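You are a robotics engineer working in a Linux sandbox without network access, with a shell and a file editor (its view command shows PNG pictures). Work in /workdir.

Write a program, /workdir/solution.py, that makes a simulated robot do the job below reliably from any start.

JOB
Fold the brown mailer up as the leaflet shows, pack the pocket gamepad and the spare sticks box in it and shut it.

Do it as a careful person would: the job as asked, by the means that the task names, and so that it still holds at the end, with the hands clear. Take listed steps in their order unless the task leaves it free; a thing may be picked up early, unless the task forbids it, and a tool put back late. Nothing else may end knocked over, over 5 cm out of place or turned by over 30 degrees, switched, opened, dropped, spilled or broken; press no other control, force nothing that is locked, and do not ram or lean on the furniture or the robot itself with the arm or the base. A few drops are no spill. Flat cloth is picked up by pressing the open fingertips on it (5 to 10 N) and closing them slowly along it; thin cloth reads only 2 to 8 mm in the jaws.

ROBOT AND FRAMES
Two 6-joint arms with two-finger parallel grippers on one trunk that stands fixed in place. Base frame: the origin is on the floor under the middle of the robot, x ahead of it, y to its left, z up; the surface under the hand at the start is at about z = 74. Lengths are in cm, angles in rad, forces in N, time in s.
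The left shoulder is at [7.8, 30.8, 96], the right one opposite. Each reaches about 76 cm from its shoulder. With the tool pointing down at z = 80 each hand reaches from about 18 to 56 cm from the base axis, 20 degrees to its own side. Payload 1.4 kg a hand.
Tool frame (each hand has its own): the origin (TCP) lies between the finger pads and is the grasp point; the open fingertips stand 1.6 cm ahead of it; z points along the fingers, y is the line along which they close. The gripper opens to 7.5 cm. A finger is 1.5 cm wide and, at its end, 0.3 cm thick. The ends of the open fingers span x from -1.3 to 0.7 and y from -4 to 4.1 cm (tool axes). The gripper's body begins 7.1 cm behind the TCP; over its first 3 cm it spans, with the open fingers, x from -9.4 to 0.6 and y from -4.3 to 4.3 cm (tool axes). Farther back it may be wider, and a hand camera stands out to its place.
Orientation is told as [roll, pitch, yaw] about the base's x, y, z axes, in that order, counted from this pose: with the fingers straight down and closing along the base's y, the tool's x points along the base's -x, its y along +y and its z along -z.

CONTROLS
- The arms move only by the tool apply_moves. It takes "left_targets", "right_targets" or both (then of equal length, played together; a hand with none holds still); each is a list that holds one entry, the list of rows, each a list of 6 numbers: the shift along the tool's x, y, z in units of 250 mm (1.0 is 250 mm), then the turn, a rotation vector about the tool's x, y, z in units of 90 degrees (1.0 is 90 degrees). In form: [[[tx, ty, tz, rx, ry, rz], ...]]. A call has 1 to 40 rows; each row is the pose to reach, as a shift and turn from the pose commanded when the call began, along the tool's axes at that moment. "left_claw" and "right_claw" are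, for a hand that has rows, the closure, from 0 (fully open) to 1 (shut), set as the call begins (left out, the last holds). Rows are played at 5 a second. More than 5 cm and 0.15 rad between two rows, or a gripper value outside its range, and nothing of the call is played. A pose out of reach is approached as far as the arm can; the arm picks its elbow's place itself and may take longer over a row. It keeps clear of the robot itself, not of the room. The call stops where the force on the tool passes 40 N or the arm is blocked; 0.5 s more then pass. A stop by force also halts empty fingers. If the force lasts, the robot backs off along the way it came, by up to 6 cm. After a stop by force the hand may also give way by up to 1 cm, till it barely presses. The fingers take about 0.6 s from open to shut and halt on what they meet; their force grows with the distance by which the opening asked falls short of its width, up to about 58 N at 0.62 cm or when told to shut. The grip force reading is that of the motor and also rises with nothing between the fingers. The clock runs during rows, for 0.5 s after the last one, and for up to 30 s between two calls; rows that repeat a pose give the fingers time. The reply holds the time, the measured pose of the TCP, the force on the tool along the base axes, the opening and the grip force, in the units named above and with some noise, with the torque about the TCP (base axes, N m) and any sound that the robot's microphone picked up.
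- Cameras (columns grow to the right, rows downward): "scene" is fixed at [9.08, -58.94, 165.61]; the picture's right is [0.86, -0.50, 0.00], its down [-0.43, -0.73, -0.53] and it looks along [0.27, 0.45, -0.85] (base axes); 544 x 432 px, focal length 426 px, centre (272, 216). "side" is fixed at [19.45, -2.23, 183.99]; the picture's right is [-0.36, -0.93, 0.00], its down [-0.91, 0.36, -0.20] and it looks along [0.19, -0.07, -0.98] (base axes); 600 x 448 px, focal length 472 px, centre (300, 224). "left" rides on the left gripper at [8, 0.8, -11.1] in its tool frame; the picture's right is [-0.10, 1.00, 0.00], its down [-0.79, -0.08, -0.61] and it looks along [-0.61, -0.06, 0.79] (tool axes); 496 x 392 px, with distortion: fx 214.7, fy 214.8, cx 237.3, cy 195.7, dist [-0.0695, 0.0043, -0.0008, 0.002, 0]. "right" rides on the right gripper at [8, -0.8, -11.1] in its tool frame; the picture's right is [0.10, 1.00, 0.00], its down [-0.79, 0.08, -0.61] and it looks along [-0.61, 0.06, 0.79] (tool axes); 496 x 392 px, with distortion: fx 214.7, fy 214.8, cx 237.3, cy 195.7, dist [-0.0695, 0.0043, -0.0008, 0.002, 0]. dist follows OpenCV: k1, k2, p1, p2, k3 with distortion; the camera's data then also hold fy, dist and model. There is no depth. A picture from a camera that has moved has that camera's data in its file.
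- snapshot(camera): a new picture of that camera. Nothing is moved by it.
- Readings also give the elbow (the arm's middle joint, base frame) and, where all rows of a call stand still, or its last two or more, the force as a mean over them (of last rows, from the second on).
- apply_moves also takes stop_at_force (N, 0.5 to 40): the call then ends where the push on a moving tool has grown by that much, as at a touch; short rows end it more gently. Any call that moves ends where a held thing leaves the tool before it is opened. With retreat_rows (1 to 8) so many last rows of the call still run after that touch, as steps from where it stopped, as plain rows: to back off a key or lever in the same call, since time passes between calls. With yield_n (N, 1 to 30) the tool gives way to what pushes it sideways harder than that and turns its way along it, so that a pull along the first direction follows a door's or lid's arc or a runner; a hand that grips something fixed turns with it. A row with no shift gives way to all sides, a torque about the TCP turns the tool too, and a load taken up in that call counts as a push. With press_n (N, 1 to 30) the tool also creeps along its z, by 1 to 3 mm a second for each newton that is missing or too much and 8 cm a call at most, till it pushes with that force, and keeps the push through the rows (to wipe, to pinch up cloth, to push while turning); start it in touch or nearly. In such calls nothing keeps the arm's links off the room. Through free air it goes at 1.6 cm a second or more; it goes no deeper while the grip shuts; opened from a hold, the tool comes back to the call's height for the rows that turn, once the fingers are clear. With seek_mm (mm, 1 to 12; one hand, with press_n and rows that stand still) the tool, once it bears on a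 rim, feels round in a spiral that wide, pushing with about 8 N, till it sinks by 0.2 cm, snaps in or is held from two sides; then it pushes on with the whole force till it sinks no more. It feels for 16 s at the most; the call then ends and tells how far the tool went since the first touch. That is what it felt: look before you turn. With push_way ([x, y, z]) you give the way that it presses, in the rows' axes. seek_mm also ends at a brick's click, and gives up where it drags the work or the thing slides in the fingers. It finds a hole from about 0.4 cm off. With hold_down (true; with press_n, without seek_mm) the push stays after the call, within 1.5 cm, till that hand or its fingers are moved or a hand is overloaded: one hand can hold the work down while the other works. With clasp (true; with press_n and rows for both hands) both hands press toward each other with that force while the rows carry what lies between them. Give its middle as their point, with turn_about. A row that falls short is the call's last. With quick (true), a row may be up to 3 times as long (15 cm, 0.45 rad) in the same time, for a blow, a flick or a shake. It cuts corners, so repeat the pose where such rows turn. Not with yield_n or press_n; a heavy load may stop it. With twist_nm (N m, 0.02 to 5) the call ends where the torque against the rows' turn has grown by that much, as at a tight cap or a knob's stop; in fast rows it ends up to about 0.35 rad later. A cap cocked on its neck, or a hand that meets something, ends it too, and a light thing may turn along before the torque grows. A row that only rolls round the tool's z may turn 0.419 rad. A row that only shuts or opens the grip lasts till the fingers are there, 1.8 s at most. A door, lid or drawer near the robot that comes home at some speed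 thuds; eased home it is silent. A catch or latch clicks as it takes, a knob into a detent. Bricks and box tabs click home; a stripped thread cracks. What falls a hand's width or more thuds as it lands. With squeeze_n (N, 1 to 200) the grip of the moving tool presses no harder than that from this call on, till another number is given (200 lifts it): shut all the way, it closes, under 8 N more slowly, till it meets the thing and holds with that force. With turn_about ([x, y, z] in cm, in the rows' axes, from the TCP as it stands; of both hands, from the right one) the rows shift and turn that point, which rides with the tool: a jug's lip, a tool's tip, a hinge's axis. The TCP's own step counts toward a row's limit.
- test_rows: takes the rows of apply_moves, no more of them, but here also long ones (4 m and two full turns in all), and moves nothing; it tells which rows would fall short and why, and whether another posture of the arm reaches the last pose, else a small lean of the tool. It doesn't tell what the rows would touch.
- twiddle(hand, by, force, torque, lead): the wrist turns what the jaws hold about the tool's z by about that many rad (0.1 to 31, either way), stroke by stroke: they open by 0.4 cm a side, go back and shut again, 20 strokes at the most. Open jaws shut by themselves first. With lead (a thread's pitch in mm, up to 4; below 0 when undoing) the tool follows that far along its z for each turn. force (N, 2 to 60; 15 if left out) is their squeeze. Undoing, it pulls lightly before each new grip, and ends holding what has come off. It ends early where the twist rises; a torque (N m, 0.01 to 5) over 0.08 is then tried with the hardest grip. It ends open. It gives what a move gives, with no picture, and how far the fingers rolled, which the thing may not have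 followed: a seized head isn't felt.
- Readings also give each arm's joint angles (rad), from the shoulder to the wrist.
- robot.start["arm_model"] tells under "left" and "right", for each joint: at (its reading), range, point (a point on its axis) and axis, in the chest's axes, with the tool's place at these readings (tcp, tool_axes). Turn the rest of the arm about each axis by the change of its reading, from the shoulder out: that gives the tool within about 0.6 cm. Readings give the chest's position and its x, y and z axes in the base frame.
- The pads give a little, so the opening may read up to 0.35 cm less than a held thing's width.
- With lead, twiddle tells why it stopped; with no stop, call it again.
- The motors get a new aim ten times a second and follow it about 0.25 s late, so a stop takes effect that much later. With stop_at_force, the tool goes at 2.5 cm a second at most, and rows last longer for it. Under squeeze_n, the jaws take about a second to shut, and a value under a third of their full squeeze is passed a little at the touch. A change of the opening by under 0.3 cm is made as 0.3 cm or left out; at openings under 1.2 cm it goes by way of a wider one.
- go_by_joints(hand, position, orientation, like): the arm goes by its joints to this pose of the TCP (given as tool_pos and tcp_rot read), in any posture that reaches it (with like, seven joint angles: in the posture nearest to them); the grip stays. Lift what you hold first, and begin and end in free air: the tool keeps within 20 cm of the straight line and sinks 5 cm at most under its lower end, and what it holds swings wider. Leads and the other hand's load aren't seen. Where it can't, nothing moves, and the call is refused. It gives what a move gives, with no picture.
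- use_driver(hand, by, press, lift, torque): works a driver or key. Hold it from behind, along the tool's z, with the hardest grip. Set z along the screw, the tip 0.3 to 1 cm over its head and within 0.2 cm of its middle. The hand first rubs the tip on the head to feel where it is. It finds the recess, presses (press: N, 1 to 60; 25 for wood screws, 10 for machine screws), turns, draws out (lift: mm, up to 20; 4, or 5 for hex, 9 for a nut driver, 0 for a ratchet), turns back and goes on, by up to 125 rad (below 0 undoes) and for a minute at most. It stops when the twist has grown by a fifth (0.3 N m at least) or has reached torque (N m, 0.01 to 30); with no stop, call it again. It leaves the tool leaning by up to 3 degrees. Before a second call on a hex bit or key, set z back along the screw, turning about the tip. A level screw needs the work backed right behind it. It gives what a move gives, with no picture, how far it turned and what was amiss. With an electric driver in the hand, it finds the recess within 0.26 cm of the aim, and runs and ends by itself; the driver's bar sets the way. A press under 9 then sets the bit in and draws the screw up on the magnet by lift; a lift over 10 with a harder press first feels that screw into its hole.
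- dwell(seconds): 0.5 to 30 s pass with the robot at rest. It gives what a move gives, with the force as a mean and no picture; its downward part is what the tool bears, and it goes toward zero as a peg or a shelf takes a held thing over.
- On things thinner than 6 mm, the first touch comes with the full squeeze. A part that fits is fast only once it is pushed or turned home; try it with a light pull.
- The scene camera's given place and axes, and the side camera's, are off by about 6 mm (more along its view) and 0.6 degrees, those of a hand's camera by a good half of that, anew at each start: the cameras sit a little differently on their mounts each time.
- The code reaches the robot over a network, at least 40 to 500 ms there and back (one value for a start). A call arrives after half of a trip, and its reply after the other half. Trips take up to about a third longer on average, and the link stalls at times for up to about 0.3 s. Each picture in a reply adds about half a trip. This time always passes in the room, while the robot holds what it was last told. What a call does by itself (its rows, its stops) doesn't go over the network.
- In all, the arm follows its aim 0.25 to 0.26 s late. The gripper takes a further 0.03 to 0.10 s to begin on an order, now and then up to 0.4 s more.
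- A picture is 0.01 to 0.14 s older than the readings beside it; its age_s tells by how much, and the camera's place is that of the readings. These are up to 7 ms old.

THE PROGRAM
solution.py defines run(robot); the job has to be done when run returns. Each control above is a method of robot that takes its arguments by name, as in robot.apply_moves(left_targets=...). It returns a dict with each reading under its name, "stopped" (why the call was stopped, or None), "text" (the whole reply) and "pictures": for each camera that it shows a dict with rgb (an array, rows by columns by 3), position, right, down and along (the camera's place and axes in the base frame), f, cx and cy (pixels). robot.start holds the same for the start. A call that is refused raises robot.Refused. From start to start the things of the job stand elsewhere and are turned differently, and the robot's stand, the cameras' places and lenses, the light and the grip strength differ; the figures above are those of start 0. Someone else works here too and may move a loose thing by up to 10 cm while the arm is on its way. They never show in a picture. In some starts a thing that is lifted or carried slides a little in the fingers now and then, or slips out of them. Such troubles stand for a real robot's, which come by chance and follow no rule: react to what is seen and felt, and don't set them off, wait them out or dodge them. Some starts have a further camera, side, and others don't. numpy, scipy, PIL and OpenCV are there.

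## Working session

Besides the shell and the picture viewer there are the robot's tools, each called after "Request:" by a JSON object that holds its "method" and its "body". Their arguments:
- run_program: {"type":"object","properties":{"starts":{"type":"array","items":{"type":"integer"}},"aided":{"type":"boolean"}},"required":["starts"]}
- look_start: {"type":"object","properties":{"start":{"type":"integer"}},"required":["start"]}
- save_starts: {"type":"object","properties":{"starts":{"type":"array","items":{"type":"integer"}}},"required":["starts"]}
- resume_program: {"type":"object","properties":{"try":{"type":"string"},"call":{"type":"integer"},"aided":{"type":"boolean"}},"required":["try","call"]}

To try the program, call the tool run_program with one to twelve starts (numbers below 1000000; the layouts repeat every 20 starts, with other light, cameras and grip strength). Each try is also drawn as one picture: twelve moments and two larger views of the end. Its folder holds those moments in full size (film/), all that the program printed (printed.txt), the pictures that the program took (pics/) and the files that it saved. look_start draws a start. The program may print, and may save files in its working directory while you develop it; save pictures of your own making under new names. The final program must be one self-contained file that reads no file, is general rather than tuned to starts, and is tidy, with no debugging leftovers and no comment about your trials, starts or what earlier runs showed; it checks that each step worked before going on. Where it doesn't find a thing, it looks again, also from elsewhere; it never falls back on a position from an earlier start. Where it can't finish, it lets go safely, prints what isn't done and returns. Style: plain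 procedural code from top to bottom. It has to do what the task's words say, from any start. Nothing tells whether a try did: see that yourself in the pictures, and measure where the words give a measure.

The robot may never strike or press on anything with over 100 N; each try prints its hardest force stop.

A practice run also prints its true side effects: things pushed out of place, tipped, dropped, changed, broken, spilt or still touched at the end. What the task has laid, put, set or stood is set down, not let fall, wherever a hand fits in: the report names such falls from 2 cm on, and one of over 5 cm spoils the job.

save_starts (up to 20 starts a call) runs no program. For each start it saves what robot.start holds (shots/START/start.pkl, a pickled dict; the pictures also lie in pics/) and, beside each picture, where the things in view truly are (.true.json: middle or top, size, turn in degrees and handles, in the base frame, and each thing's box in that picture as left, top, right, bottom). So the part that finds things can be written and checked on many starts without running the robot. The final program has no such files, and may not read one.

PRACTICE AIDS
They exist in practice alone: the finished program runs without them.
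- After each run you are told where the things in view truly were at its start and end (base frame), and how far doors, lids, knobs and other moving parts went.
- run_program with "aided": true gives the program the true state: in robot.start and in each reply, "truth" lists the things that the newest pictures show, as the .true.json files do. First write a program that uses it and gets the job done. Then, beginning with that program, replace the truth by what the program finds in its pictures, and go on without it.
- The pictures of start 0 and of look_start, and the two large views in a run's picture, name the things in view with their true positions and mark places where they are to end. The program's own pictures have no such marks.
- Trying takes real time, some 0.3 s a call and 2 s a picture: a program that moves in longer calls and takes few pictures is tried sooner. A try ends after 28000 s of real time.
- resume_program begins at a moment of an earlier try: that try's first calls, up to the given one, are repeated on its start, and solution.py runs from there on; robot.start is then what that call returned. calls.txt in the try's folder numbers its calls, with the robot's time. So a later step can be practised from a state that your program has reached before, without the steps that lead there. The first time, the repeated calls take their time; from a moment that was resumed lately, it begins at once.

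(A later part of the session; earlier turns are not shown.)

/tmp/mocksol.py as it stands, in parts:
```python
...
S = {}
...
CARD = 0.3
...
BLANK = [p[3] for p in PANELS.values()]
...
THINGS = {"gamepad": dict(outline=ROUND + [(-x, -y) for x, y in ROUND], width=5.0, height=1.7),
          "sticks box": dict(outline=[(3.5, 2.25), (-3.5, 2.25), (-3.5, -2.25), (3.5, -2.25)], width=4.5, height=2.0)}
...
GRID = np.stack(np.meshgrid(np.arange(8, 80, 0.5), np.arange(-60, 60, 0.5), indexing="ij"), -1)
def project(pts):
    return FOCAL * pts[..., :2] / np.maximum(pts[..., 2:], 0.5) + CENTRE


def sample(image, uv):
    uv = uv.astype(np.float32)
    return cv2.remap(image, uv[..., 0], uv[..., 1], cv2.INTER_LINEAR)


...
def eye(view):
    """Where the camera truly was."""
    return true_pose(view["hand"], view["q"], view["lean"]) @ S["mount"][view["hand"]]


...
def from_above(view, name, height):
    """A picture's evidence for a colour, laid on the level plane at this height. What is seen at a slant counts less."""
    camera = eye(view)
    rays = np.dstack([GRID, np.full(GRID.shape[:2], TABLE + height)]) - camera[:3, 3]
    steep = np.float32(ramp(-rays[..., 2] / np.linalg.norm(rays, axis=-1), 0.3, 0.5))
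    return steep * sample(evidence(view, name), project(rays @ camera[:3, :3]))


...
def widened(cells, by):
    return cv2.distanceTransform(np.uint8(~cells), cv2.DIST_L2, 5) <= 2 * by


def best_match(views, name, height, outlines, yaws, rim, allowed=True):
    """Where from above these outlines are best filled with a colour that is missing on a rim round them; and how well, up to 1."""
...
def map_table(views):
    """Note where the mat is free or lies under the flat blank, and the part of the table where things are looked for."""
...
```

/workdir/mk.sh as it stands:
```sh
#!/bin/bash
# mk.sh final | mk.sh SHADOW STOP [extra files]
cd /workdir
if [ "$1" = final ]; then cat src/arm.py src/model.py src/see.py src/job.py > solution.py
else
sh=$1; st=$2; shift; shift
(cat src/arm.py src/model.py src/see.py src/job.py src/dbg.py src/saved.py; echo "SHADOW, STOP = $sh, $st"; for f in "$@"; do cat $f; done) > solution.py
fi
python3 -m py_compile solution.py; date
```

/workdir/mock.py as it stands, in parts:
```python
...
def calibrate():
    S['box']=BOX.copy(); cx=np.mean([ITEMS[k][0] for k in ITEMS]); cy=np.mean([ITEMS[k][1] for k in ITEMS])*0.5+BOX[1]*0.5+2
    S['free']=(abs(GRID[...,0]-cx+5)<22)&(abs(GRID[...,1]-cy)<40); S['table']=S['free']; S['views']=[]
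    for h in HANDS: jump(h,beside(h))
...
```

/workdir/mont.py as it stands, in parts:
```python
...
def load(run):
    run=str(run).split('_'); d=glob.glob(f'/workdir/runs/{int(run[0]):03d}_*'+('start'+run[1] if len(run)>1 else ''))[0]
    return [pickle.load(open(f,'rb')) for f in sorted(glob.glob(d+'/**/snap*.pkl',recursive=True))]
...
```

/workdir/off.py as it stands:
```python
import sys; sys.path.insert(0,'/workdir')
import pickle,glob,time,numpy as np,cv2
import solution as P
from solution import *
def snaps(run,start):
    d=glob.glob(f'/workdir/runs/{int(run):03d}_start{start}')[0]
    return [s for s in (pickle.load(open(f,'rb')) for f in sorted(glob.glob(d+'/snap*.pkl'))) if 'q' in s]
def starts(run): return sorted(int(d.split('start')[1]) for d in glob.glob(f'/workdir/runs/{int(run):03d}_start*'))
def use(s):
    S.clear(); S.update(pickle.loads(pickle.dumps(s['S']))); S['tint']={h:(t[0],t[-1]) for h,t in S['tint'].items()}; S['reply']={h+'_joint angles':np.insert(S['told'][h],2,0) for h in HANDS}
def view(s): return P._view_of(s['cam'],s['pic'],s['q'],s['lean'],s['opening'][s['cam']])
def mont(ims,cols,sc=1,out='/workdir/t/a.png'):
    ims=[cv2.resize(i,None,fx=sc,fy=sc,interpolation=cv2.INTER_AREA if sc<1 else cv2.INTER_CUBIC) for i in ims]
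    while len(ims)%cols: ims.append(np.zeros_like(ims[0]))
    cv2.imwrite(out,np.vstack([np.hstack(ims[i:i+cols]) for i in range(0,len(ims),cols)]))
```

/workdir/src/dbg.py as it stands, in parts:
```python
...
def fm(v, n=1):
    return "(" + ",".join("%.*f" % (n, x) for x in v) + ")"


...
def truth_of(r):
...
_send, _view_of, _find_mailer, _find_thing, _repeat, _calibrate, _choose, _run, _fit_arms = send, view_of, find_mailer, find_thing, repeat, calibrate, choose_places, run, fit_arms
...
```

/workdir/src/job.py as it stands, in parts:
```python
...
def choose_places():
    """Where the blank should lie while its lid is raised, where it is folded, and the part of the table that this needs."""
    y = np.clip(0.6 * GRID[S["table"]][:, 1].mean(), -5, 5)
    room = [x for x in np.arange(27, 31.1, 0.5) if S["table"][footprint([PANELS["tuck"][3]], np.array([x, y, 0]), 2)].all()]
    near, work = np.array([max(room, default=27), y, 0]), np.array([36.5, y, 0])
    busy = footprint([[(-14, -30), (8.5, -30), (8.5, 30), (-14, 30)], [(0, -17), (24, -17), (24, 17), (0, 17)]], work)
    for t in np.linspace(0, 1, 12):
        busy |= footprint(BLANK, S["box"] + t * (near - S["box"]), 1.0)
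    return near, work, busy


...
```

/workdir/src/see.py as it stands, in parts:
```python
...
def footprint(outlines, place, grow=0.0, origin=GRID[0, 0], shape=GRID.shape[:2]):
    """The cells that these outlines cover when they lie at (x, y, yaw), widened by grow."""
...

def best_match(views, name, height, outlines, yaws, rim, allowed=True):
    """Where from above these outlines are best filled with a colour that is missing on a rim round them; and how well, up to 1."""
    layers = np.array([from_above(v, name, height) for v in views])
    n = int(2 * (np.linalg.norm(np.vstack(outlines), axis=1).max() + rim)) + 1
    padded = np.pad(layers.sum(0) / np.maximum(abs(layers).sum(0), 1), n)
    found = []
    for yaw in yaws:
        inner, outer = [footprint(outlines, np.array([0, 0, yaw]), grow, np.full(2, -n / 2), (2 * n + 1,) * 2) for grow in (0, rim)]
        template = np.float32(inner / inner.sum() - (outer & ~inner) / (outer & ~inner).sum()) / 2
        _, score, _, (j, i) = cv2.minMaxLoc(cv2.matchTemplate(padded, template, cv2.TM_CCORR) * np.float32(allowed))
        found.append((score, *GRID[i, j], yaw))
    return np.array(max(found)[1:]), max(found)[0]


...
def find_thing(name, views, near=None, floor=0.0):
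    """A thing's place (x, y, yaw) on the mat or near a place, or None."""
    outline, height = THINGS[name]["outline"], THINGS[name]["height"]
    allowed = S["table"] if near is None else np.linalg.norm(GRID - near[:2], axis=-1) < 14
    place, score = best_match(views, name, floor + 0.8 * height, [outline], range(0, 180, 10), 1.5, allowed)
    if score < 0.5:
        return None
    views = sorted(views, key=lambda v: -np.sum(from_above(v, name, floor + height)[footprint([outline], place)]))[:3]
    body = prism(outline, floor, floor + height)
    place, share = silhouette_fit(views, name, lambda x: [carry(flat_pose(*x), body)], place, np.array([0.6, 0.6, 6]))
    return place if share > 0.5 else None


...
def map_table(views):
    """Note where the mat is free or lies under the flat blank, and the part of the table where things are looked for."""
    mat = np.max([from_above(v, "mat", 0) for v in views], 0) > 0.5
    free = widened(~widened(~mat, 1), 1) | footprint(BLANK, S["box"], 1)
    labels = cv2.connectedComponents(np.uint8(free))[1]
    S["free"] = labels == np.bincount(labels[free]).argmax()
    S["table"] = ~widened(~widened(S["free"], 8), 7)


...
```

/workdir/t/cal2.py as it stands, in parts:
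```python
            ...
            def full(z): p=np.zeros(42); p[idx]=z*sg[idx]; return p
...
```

```bash
cd /workdir; ./mk.sh 1 99; cat > t/c5.py <<'E'
import sys; sys.path.insert(0,'/workdir')
from off import *
O=pickle.load(open('t/cal58b.pkl','rb'))
ims=[]
NAME={'gamepad':'pocket gamepad','sticks box':'spare sticks box'}
def err(p,t): return 'None' if p is None else fm(np.r_[p[:2]-t['centre'][:2],(p[2]-t['yaw']+90)%180-90])
for st in starts(58):
    L=snaps(58,st); use(L[0]); V=[view(s) for s in L[:2]]; b=truth_of(L[0])[0][[0,1,3]]
    box,sc=best_match(V,'card',CARD,BLANK,range(-76,77,4),3)
    S.update(O[st]); V=[view(s) for s in L]
    S['box']=b
    out=[st,fm(box-b),'%.2f'%sc]
    map_table(V[:18]); near,work,busy=P._choose(); out+=[near]
    for k,name in enumerate(NAME):
        tr=lambda i:([t for j in [i,0,1,16,17] for t in L[j]['seen'] if t['name']==NAME[name]])[0]
        t=time.time(); p=P._find_thing(name,V[:18]); out+=[name[:3],err(p,tr(16+k)),'%.1fs'%(time.time()-t),err(P._find_thing(name,V[16:18]),tr(16+k))]
    print(*out)
    ims.append(np.dstack([S['free']*255,S['table']*150,busy*200]).astype(np.uint8)[::-1,::-1])
mont(ims,4,1.5)
E
python3 t/c5.py
```

```text
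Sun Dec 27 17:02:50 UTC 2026
0 (1.5,0.9,4.0) 0.77 [31. -5.  0.] gam (-0.1,-0.2,-0.5) 0.2s (0.0,-0.1,1.7) sti (-0.1,-0.2,-1.3) 0.2s (0.8,-0.8,-73.8)
1 (-1.6,0.5,-7.0) 0.60 [31.   -2.93  0.  ] gam (-0.1,0.0,2.5) 0.2s (0.2,-0.2,1.0) sti (0.1,-0.2,-3.0) 0.2s (0.0,-0.3,-2.5)
2 (0.7,-0.2,-3.0) 0.74 [29.    3.77  0.  ] gam (0.1,-0.0,1.7) 0.2s (0.0,0.0,0.6) sti (0.2,-0.0,-0.2) 0.2s (0.1,-0.1,0.2)
4 (0.4,0.8,-3.0) 0.83 [31.    2.76  0.  ] gam None 0.1s None sti (-0.0,-0.0,1.4) 0.2s (-0.1,-0.0,-1.7)
7 (0.0,0.5,-1.0) 0.67 [27.    2.32  0.  ] gam (0.1,-0.1,0.7) 0.2s (0.1,0.0,-0.7) sti (0.0,-0.2,-3.5) 0.2s None
9 (1.0,0.0,1.0) 0.77 [31.   -2.66  0.  ] gam (-0.0,0.0,0.6) 0.2s (0.2,0.1,-1.7) sti (0.0,-0.2,-1.0) 0.2s None
10 (-1.5,-0.2,-3.0) 0.80 [31.  5.  0.] gam (0.0,0.2,0.0) 0.2s None sti (0.1,0.1,0.0) 0.2s (0.2,0.1,0.0)
11 (-2.2,0.3,3.0) 0.71 [31. -5.  0.] gam (-0.1,-0.2,-1.5) 0.2s (0.1,0.1,-0.3) sti (0.3,-0.1,-0.4) 0.2s None
13 (-0.9,-2.4,0.0) 0.75 [31.    0.58  0.  ] gam (-0.0,0.0,0.9) 0.2s (-0.1,0.2,-1.0) sti (0.3,0.2,-1.6) 0.2s None
15 (0.1,-0.1,-4.0) 0.71 [27.  -2.4  0. ] gam (0.0,0.4,1.5) 0.2s (0.0,0.1,0.0) sti (0.1,0.1,-0.3) 0.2s (0.1,0.0,-0.5)
16 (-1.1,-1.4,-5.0) 0.64 [31.   3.5  0. ] gam None 0.1s None sti (-0.1,-0.1,0.4) 0.2s (0.1,-0.1,1.0)
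18 (-0.4,-0.3,3.0) 0.62 [31.    0.93  0.  ] gam (-0.1,-0.2,-0.3) 0.2s (-0.0,-0.1,0.5) sti (0.2,-0.2,1.5) 0.2s None
```

View /workdir/t/a.png

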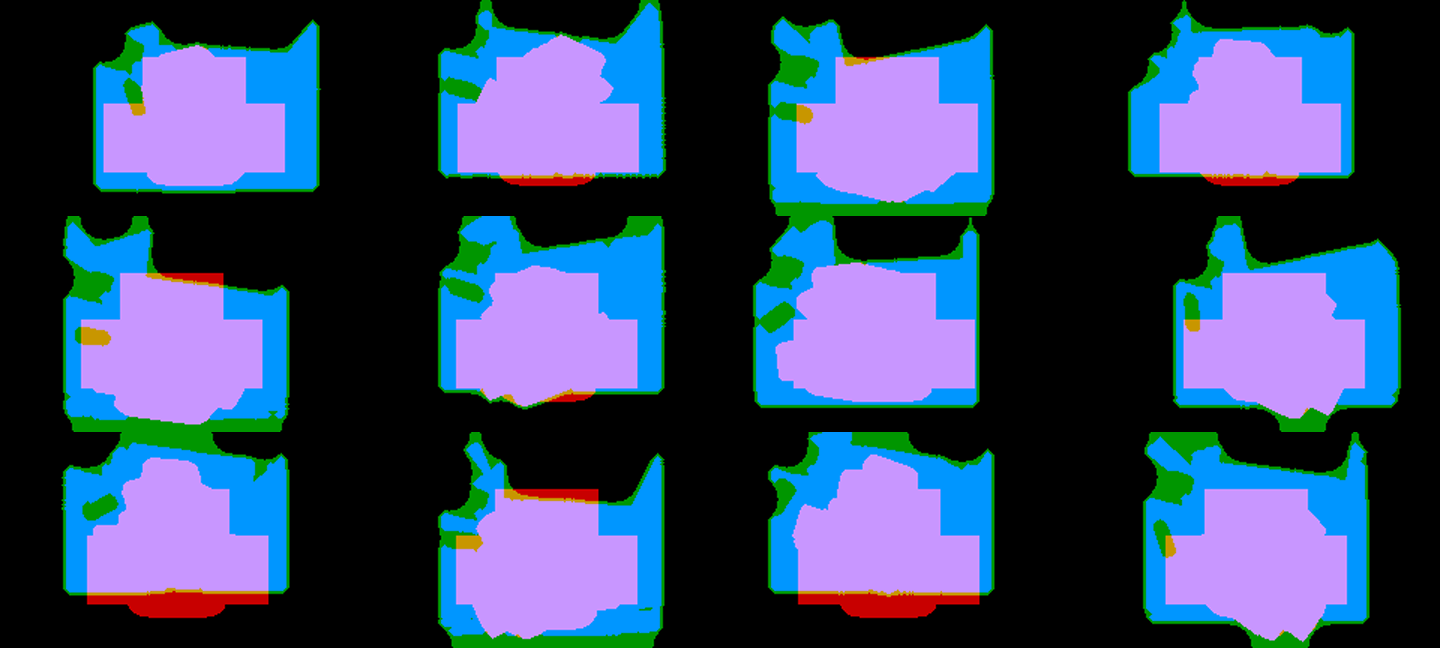

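```bash
cd /workdir; cat > t/c6.py <<'E'
import sys; sys.path.insert(0,'/workdir')
from off import *
O=pickle.load(open('t/cal58b.pkl','rb'))
ims=[]
NAME={'gamepad':'pocket gamepad','sticks box':'spare sticks box'}
for st in starts(58):
    L=snaps(58,st); use(L[0]); b=truth_of(L[0])[0][[0,1,3]]
    S.update(O[st]); V=[view(s) for s in L]
    S['box']=b
    out=[st]
    map_table(V[:18]); allowed=widened(S['free'],3.5)
    for k,name in enumerate(NAME):
        t=([t for j in [16+k,0,1,16,17] for t in L[j]['seen'] if t['name']==NAME[name]])[0]
        near=np.linalg.norm(GRID-t['centre'][:2],axis=-1)<5
        out.append(name[:3])
        for vs in (V[:18],V[16:18],V[:2]):
            a=best_match(vs,name,1.5,[THINGS[name]['outline']],range(0,180,10),1.5,allowed&near)[1]
            p,c=best_match(vs,name,1.5,[THINGS[name]['outline']],range(0,180,10),1.5,allowed&~widened(near,4))
            out.append('%.2f/%.2f'%(a,c))
    print(*out)
    if st in (4,16,7,10):
        lay=np.array([from_above(v,'gamepad',1.4) for v in V[:18]]); e=lay.sum(0)/np.maximum(abs(lay).sum(0),1)
        v=V[0]; E=eye(v); rgb=sample(v['rgb'],project((np.dstack([GRID,np.full(GRID.shape[:2],75.)])-E[:3,3])@E[:3,:3]))
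        ims+=[np.dstack([128+127*e]*3).astype(np.uint8)[::-1,::-1],rgb[::-1,::-1,::-1]]
mont(ims,2,2.4)
E
python3 t/c6.py
```

```text
0 gam 0.78/0.52 0.70/0.47 0.80/0.41 sti 0.64/0.11 0.55/0.25 0.57/0.24
1 gam 0.69/0.47 0.65/0.50 0.68/0.44 sti 0.62/0.12 0.51/0.25 0.61/0.27
2 gam 0.81/0.47 0.84/0.49 0.78/0.54 sti 0.76/0.16 0.52/0.29 0.82/0.22
4 gam 0.48/0.44 0.27/0.44 0.43/0.40 sti 0.74/0.14 0.56/0.24 0.81/0.26
7 gam 0.82/0.50 0.81/0.51 0.86/0.46 sti 0.64/0.15 0.45/0.23 0.70/0.22
9 gam 0.73/0.45 0.66/0.43 0.78/0.51 sti 0.63/0.19 0.50/0.24 0.65/0.23
10 gam 0.65/0.52 0.45/0.47 0.73/0.54 sti 0.71/0.18 0.62/0.22 0.77/0.27
11 gam 0.74/0.46 0.54/0.36 0.74/0.36 sti 0.72/0.18 0.28/0.23 0.76/0.26
13 gam 0.77/0.48 0.73/0.43 0.77/0.40 sti 0.74/0.15 0.46/0.28 0.74/0.27
15 gam 0.72/0.54 0.63/0.48 0.75/0.49 sti 0.74/0.17 0.75/0.27 0.79/0.26
16 gam 0.48/0.45 0.26/0.41 0.43/0.41 sti 0.65/0.19 0.60/0.26 0.70/0.27
18 gam 0.70/0.49 0.74/0.47 0.70/0.51 sti 0.68/0.13 0.43/0.26 0.73/0.28
```

View /workdir/t/a.png

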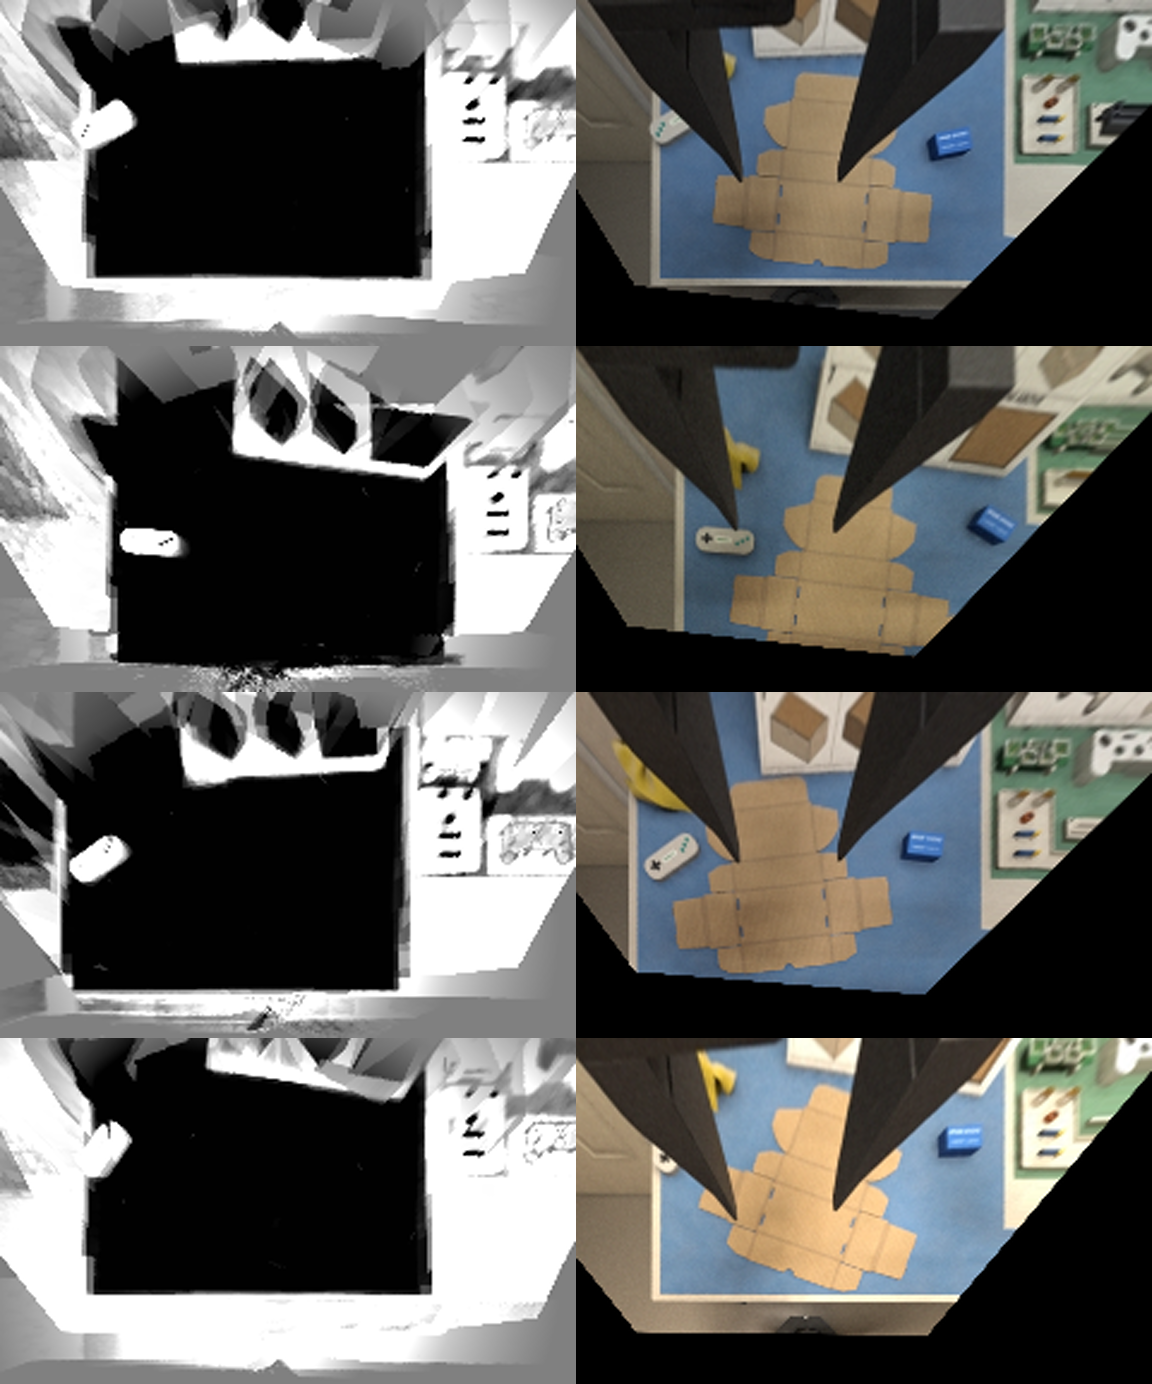

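```bash
cd /workdir; python3 - <<'E'
s=open('src/see.py').read()
s=s.replace('''    """Note where the mat is free or lies under the flat blank, and the part of the table where things are looked for."""
    mat = np.max([from_above(v, "mat", 0) for v in views], 0) > 0.5
    free = widened(~widened(~mat, 1), 1) | footprint(BLANK, S["box"], 1)
    labels = cv2.connectedComponents(np.uint8(free))[1]
    S["free"] = labels == np.bincount(labels[free]).argmax()
    S["table"] = ~widened(~widened(S["free"], 8), 7)
''','''    """Note where the mat is free or lies under the flat blank, how far it spreads, and where on it no big thing stands."""
    mat = np.max([from_above(v, "mat", 0) for v in views], 0) > 0.5
    free = widened(~widened(~mat, 1), 1) | footprint(BLANK, S["box"], 1)
    labels = cv2.connectedComponents(np.uint8(free))[1]
    S["free"] = labels == np.bincount(labels[free]).argmax()
    S["mat"] = np.outer(np.maximum.accumulate(S["free"].sum(1) > 100), S["free"].sum(0) > 20)
    S["table"] = S["mat"] & ~widened(~widened(S["free"] | ~S["mat"], 6), 7)
''')
s=s.replace('''def best_match(views, name, height, outlines, yaws, rim, allowed=True):
    """Where from above these outlines are best filled with a colour that is missing on a rim round them; and how well, up to 1."""
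    layers = np.array([from_above(v, name, height) for v in views])
''','''def best_match(views, name, height, outlines, yaws, rim, allowed=True):
    """Where from above these outlines are best filled with a colour that is missing on a rim round them; and how well, up to 1."""
    layers = np.array([from_above(v, name, height) * S.get("mat", True) for v in views])
''')
open('src/see.py','w').write(s)
E
./mk.sh 1 99; sed -i "s/allowed=widened(S\['free'\],3.5)/allowed=S['table']/; s/for vs in (V\[:18\],V\[16:18\],V\[:2\]):/for vs in (V[:18],V[16:18],V[:2],V[18+2*k:19+2*k] or V[:1],V[19+2*k:20+2*k] or V[:1]):/" t/c6.py; python3 - <<'E'
s=open('/workdir/t/c6.py').read()
s=s[:s.index("    if st in (4,16")]+"    ims.append(np.dstack([S['free']*255,S['table']*150,S['mat']*100]).astype(np.uint8)[::-1,::-1])\nmont(ims,4,1.2)\n"
open('/workdir/t/c6.py','w').write(s)
E
python3 t/c6.py
```

```text
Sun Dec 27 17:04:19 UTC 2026
0 gam 0.78/0.44 0.70/0.36 0.80/0.35 0.90/0.25 0.88/0.33 sti 0.64/0.09 0.55/0.25 0.57/0.24 0.78/0.26 0.74/0.25
1 gam 0.69/0.45 0.65/0.25 0.68/0.27 0.84/0.27 0.78/0.24 sti 0.62/0.05 0.51/0.25 0.61/0.27 0.75/0.25 0.83/0.25
2 gam 0.81/0.34 0.84/0.36 0.78/0.32 0.86/0.24 0.83/0.24 sti 0.76/0.07 0.52/0.29 0.82/0.22 0.79/0.26 0.75/0.25
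4 gam 0.50/0.40 0.29/0.38 0.46/0.29 0.71/0.32 0.70/0.24 sti 0.74/0.09 0.56/0.24 0.81/0.26 0.77/0.26 0.73/0.25
7 gam 0.82/0.36 0.81/0.35 0.86/0.33 0.85/0.24 0.59/0.27 sti 0.64/0.10 0.45/0.23 0.70/0.22 0.87/0.25 0.82/0.25
9 gam 0.73/0.39 0.66/0.29 0.78/0.33 0.89/0.42 0.82/0.23 sti 0.63/0.19 0.50/0.24 0.65/0.23 0.83/0.25 0.75/0.25
10 gam 0.65/0.47 0.45/0.45 0.73/0.49 0.86/0.25 0.84/0.25 sti 0.71/0.14 0.62/0.22 0.77/0.26 0.81/0.25 0.78/0.25
11 gam 0.74/0.27 0.54/0.27 0.74/0.24 0.85/0.24 0.84/0.24 sti 0.72/0.11 0.28/0.23 0.76/0.26 0.87/0.25 0.81/0.25
13 gam 0.77/0.48 0.73/0.43 0.77/0.28 0.87/0.31 0.82/0.24 sti 0.74/0.15 0.46/0.28 0.74/0.27 0.84/0.25 0.78/0.25
15 gam 0.72/0.38 0.63/0.33 0.75/0.33 0.86/0.24 0.83/0.24 sti 0.74/0.15 0.75/0.27 0.79/0.26 0.83/0.26 0.78/0.26
16 gam 0.49/0.45 0.33/0.39 0.43/0.29 0.75/0.24 0.70/0.23 sti 0.65/0.13 0.60/0.26 0.70/0.27 0.66/0.25 0.66/0.25
18 gam 0.70/0.48 0.74/0.47 0.70/0.41 0.89/0.28 0.84/0.23 sti 0.68/0.10 0.43/0.26 0.73/0.28 0.77/0.25 0.71/0.24
```

View /workdir/t/a.png

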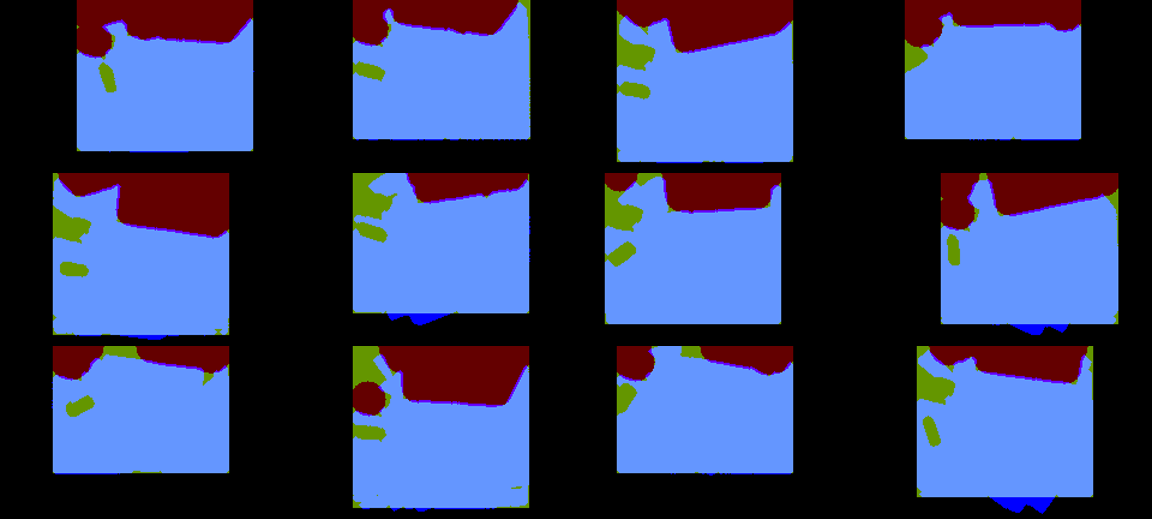

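```bash
cd /workdir; python3 - <<'E'
s=open('src/see.py').read()
s=s.replace('''~widened(~widened(S["free"] | ~S["mat"], 6), 7)''','''~widened(~widened(S["free"] | ~S["mat"], 7.5), 8.5)''')
s=s.replace('''    if score < 0.5:
        return None''','''    if score < (0.55 if near is None else 0.45):
        return None''')
open('src/see.py','w').write(s)
s=open('src/job.py').read()
s=s.replace('''GRID[S["table"]][:, 1].mean()''','''GRID[S["mat"]][:, 1].mean()''').replace("np.array([x, y, 0]), 2)].all()","np.array([x, y, 0]))].all()")
open('src/job.py','w').write(s)
m=open('mock.py').read()
m=m.replace("S['table']=S['free']","S['table']=S['mat']=S['free']")
open('mock.py','w').write(m)
E
./mk.sh 1 99; python3 t/c5.py | cut -c1-110
```

```text
0 (1.5,0.9,4.0) 0.77 [31. -5.  0.] gam (-0.1,-0.2,-0.5) 0.2s (0.0,-0.1,1.7) sti (-0.1,-0.2,-1.3) 0.2s None
1 (-1.6,0.5,-7.0) 0.60 [31.   -2.55  0.  ] gam (-0.1,0.0,2.5) 0.2s (0.2,-0.2,1.0) sti (0.1,-0.2,-3.0) 0.2s Non
2 (0.7,-0.2,-3.0) 0.74 [29.   3.6  0. ] gam (0.1,-0.0,1.7) 0.2s (0.0,0.0,0.6) sti (0.2,-0.0,-0.2) 0.2s None
4 (0.4,0.8,-3.0) 0.83 [31.   3.6  0. ] gam None 0.1s None sti (-0.0,-0.0,1.4) 0.2s (-0.1,-0.0,-1.7)
7 (0.0,0.5,-1.0) 0.67 [27.   0.6  0. ] gam (0.1,-0.1,0.7) 0.2s (0.1,0.0,-0.7) sti (0.0,-0.2,-3.5) 0.2s None
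9 (1.0,0.0,1.0) 0.77 [31.  -2.4  0. ] gam (-0.0,0.0,0.6) 0.2s (0.2,0.1,-1.7) sti (0.0,-0.2,-1.0) 0.2s None
10 (-1.5,-0.2,-3.0) 0.80 [31.  5.  0.] gam (0.0,0.2,0.0) 0.2s None sti (0.1,0.1,0.0) 0.2s (0.2,0.1,0.0)
11 (-2.2,0.3,3.0) 0.71 [31. -5.  0.] gam (-0.1,-0.2,-1.5) 0.2s (0.1,0.1,-0.3) sti (0.3,-0.1,-0.4) 0.2s None
13 (-0.9,-2.4,0.0) 0.75 [31.   0.6  0. ] gam (-0.0,0.0,0.9) 0.2s (-0.1,0.2,-1.0) sti (0.3,0.2,-1.6) 0.2s None
15 (0.1,-0.1,-4.0) 0.71 [27.  -2.4  0. ] gam (0.0,0.4,1.5) 0.2s (0.0,0.1,0.0) sti (0.1,0.1,-0.3) 0.2s (0.1,0.0
16 (-1.1,-1.4,-5.0) 0.64 [31.   3.6  0. ] gam None 0.1s None sti (-0.1,-0.1,0.4) 0.2s (0.1,-0.1,1.0)
18 (-0.4,-0.3,3.0) 0.62 [31.   0.6  0. ] gam (-0.1,-0.2,-0.3) 0.2s (-0.0,-0.1,0.5) sti (0.2,-0.2,1.5) 0.2s Non
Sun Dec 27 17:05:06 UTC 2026
```

Request:
{"method": "run_program", "body": {"starts": [0,1,2,4,7,9,10,12,13,15,16,18], "aided": true}}

```text
start 0: the program ran to its end; ended at 58 s after 56 calls; force stops 0; side effects: none; picture: runs/059_start0/film.png
truly, at the start (base frame, cm): brown mailer middle [34.0, -6.4, 74.1], turned -78.0 degrees; pocket gamepad middle [46.7, 14.8, 74.8], turned -161.0 degrees; brown mailer inside top [34.4, -6.3, 74.3], turned -78.0 degrees; spare sticks box middle [49.3, -37.7, 75.0], turned -107.0 degrees; battery cell middle [46.3, -54.4, 74.9], turned -90.0 degrees; battery cell middle [50.3, -54.4, 74.9], turned -90.0 degrees; inner parts tray middle [51.5, -54.4, 74.4], turned -90.0 degrees; lower shell middle [48.0, -72.0, 75.8], turned -90.0 degrees; speaker middle [53.7, -54.4, 74.9], turned -90.0 degrees; brown mailer left inner wall middle [29.9, 13.1, 74.1], turned to 0.0 degrees (shut 90.0, open 0.0); rumble motor middle [57.1, -57.0, 75.4], turned -90.0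 degrees; rumble motor middle [57.1, -51.8, 75.4], turned -90.0 degrees; brown mailer left wall top middle [30.6, 9.7, 74.1], turned to 0.0 degrees (shut 90.0, open 0.0); brown mailer right inner wall middle [38.1, -25.9, 74.1], turned to 0.0 degrees (shut 90.0, open 0.0); brown mailer left outer wall middle [31.3, 6.3, 74.1], turned to -0.0 degrees (shut 90.0, open 0.0); direction pad middle [46.7, -86.9, 75.4], turned -90.0 degrees
truly, at the end (base frame, cm): brown mailer middle [34.0, -6.4, 74.1], turned -78.0 degrees; pocket gamepad middle [46.7, 14.8, 74.8], turned -161.0 degrees; brown mailer inside top [34.4, -6.3, 74.3], turned -78.0 degrees; spare sticks box middle [49.3, -37.7, 75.0], turned -107.0 degrees; brown mailer right inner wall middle [38.1, -25.9, 74.1], turned to 0.0 degrees (shut 90.0, open 0.0); brown mailer left inner wall middle [29.9, 13.1, 74.1], turned to 0.0 degrees (shut 90.0, open 0.0); brown mailer right wall top middle [37.4, -22.6, 74.1], turned to 0.0 degrees (shut 90.0, open 0.0); brown mailer left wall top middle [30.6, 9.7, 74.1], turned to 0.0 degrees (shut 90.0, open 0.0); brown mailer right outer wall middle [36.6, -19.2, 74.1], turned to -0.0 degrees (shut 90.0, open 0.0); brown mailer left outer wall middle [31.3, 6.3, 74.1], turned to -0.0 degrees (shut 90.0, open 0.0); brown mailer right front ear middle [28.0, -20.0, 74.1], turned to -0.0 degrees (shut 90.0, open 0.0); brown mailer left front ear middle [23.0, 3.5, 74.1], turned to -0.0 degrees (shut 90.0, open 0.0); brown mailer left back ear middle [40.0, 7.1, 74.1], turned to 0.0 degrees (shut 90.0, open 0.0); brown mailer right back ear middle [44.9, -16.4, 74.1], turned to 0.0 degrees (shut 90.0, open 0.0); brown mailer left lid wing middle [48.8, 7.9, 74.1], turned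 to 0.0 degrees (shut 90.0, open 0.0); brown mailer front wall middle [25.4, -8.2, 74.1], turned to 0.0 degrees (shut 90.0, open 0.0)
truly, parts that move: brown mailer left inner wall turns from 90 (shut) to 0 (open) degrees: 0 at the start, 0 to 0 on the way, 0 at the end; brown mailer left wall top turns from 90 (shut) to 0 (open) degrees: 0 at the start, 0 to 0 on the way, 0 at the end; brown mailer right inner wall turns from 90 (shut) to 0 (open) degrees: 0 at the start, 0 to 0 on the way, 0 at the end; brown mailer left outer wall turns from 90 (shut) to 0 (open) degrees: -0 at the start, -0 to -0 on the way, -0 at the end; brown mailer left back ear turns from 90 (shut) to 0 (open) degrees: 0 at the start, 0 to 0 on the way, 0 at the end; brown mailer left front ear turns from 90 (shut) to 0 (open) degrees: -0 at the start, -0 to -0 on the way, -0 at the end; brown mailer left lid wing turns from 90 (shut) to 0 (open) degrees: 0 at the start, 0 to 0 on the way, 0 at the end; brown mailer back wall turns from 90 (shut) to 0 (open) degrees: -0 at the start, -0 to -0 on the way, -0 at the end
The job isn't done: there is no room to move the gamepad out of the way

start 1: the program ran to its end; ended at 345 s after 227 calls; force stops 0; side effects: none; picture: runs/059_start1/film.png
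truly, at the start (base frame, cm): brown mailer middle [38.1, -2.0, 74.1], turned -115.0 degrees; pocket gamepad middle [49.6, 25.4, 74.8], turned -104.0 degrees; brown mailer inside top [38.4, -2.2, 74.3], turned -115.0 degrees; spare sticks box middle [53.9, -32.0, 75.0], turned -121.0 degrees; battery cell middle [51.3, -49.4, 74.9], turned -90.0 degrees; battery cell middle [55.3, -49.4, 74.9], turned -90.0 degrees; inner parts tray middle [56.5, -49.4, 74.4], turned -90.0 degrees; lower shell middle [53.0, -67.0, 75.8], turned -90.0 degrees; speaker middle [58.7, -49.4, 74.9], turned -90.0 degrees; rumble motor middle [62.1, -52.0, 75.4], turned -90.0 degrees; rumble motor middle [62.1, -46.8, 75.4], turned -90.0 degrees; brown mailer right inner wall middle [29.6, -20.0, 74.1], turned to 0.0 degrees (shut 90.0, open 0.0); brown mailer left front ear middle [35.4, 12.5, 74.1], turned to -0.0 degrees (shut 90.0, open 0.0); brown mailer left inner wall middle [46.6, 16.0, 74.1], turned to 0.0 degrees (shut 90.0, open 0.0); direction pad middle [51.7, -81.9, 75.4], turned -90.0 degrees; brown mailer right wall top middle [31.1, -16.9, 74.1], turned to 0.0 degrees (shut 90.0, open 0.0)
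truly, at the end (base frame, cm): brown mailer middle [34.8, -5.0, 74.2], turned -89.0 degrees; pocket gamepad middle [51.5, 25.6, 74.8], turned -72.0 degrees; brown mailer inside top [35.2, -5.0, 74.3], turned -89.0 degrees; spare sticks box middle [53.9, -32.0, 75.0], turned -121.0 degrees; brown mailer right inner wall middle [35.0, -24.9, 74.2], turned to -0.0 degrees (shut 90.0, open 0.0); brown mailer left inner wall middle [34.5, 14.9, 74.2], turned to -0.0 degrees (shut 90.0, open 0.0); brown mailer right wall top middle [34.9, -21.5, 74.2], turned to 0.4 degrees (shut 90.0, open 0.0); brown mailer left wall top middle [34.6, 11.4, 74.2], turned to 0.2 degrees (shut 90.0, open 0.0); brown mailer left outer wall middle [34.6, 8.0, 74.2], turned to -0.0 degrees (shut 90.0, open 0.0); brown mailer right outer wall middle [34.9, -18.0, 74.2], turned to 0.0 degrees (shut 90.0, open 0.0); brown mailer left back ear middle [42.6, 7.0, 76.1], turned to 0.1 degrees (shut 90.0, open 0.0); brown mailer right back ear middle [42.9, -16.9, 76.1], turned to -0.2 degrees (shut 90.0, open 0.0); brown mailer left front ear middle [26.0, 6.9, 74.2], turned to 0.5 degrees (shut 90.0, open 0.0); brown mailer right front ear middle [26.2, -17.1, 74.2], turned to 1.0 degrees (shut 90.0, open 0.0); brown mailer left lid wing middle [49.4, 6.2, 81.7], turned to 0.0 degrees (shut 90.0, open 0.0); brown mailer right lid wing middle [49.6, -15.9, 81.7], turned to 1.2 degrees (shut 90.0, open 0.0)
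truly, parts that move: brown mailer right inner wall turns from 90 (shut) to 0 (open) degrees: 0 at the start, 0 to 0 on the way, -0 at the end; brown mailer left front ear turns from 90 (shut) to 0 (open) degrees: -0 at the start, -0 to 0.5 on the way, 0.5 at the end; brown mailer left inner wall turns from 90 (shut) to 0 (open) degrees: 0 at the start, 0 to 0 on the way, -0 at the end; brown mailer right wall top turns from 90 (shut) to 0 (open) degrees: 0 at the start, 0 to 0.5 on the way, 0.4 at the end; brown mailer left outer wall turns from 90 (shut) to 0 (open) degrees: -0 at the start, -0 to 0.7 on the way, -0 at the end; brown mailer left wall top turns from 90 (shut) to 0 (open) degrees: 0 at the start, 0 to 0.4 on the way, 0.2 at the end; brown mailer front wall turns from 90 (shut) to 0 (open) degrees: 0 at the start, 0 to 0.3 on the way, 0.3 at the end; brown mailer left back ear turns from 90 (shut) to 0 (open) degrees: 0 at the start, 0 to 0.1 on the way, 0.1 at the end
stage 3 slide the mailer within reach took 3
stage 6 slide the mailer within reach took 2
lift the front wall: right hand out of reach, approached as far as the arm can: row 9 (row 9: the arm would meet the robot's body; short by 1.3 cm and 0.052 rad); trying again
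lift the front wall: right hand out of reach, approached as far as the arm can: row 9 (row 9: the arm would meet the robot's body; short by 0.9 cm and 0.035 rad); trying again
lift the front wall: right hand out of reach, approached as far as the arm can: row 8 (row 8: the arm would meet the robot's body; short by 0.9 cm and 0.035 rad); trying again
lift the front wall: right hand out of reach, approached as far as the arm can: row 9 (row 9: the arm would meet the robot's body; short by 1.4 cm and 0.052 rad); trying again
lift the front wall: right hand out of reach, approached as far as the arm can: row 8 (row 8: the arm would meet the robot's body; short by 1.0 cm and 0.035 rad); trying again
lift the front wall: right hand out of reach, approached as far as the arm can: row 7 (row 7: the arm would meet the robot's body; short by 0.5 cm and 0.017 rad); trying again
The job isn't done: couldn't lift the front wall

start 2: the program ran to its end; ended at 60 s after 56 calls; force stops 0; side effects: none; picture: runs/059_start2/film.png
truly, at the start (base frame, cm): brown mailer middle [27.3, 9.7, 74.1], turned -103.0 degrees; pocket gamepad middle [41.6, 34.6, 74.8], turned 82.0 degrees; brown mailer inside top [27.6, 9.6, 74.3], turned -103.0 degrees; spare sticks box middle [40.7, -21.1, 75.0], turned -69.0 degrees; brown mailer right outer wall middle [24.4, -3.0, 74.1], turned to -0.0 degrees (shut 90.0, open 0.0); brown mailer right wall top middle [23.7, -6.4, 74.1], turned to 0.0 degrees (shut 90.0, open 0.0); brown mailer right back ear middle [33.1, -3.9, 74.1], turned to 0.0 degrees (shut 90.0, open 0.0); brown mailer right inner wall middle [22.9, -9.7, 74.1], turned to 0.0 degrees (shut 90.0, open 0.0); brown mailer left wall top middle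 [30.8, 25.8, 74.1], turned to 0.0 degrees (shut 90.0, open 0.0); brown mailer left inner wall middle [31.6, 29.1, 74.1], turned to 0.0 degrees (shut 90.0, open 0.0); brown mailer left outer wall middle [30.1, 22.4, 74.1], turned to -0.0 degrees (shut 90.0, open 0.0); brown mailer right front ear middle [16.2, -0.1, 74.1], turned to -0.0 degrees (shut 90.0, open 0.0); brown mailer back wall middle [35.9, 7.8, 74.1], turned to -0.0 degrees (shut 90.0, open 0.0); brown mailer left front ear middle [21.4, 23.3, 74.1], turned to -0.0 degrees (shut 90.0, open 0.0); brown mailer right lid wing middle [41.9, -4.8, 74.1], turned to 0.0 degrees (shut 90.0, open 0.0); brown mailer left back ear middle [38.3, 19.5, 74.1], turned to 0.0 degrees (shut 90.0, open 0.0)
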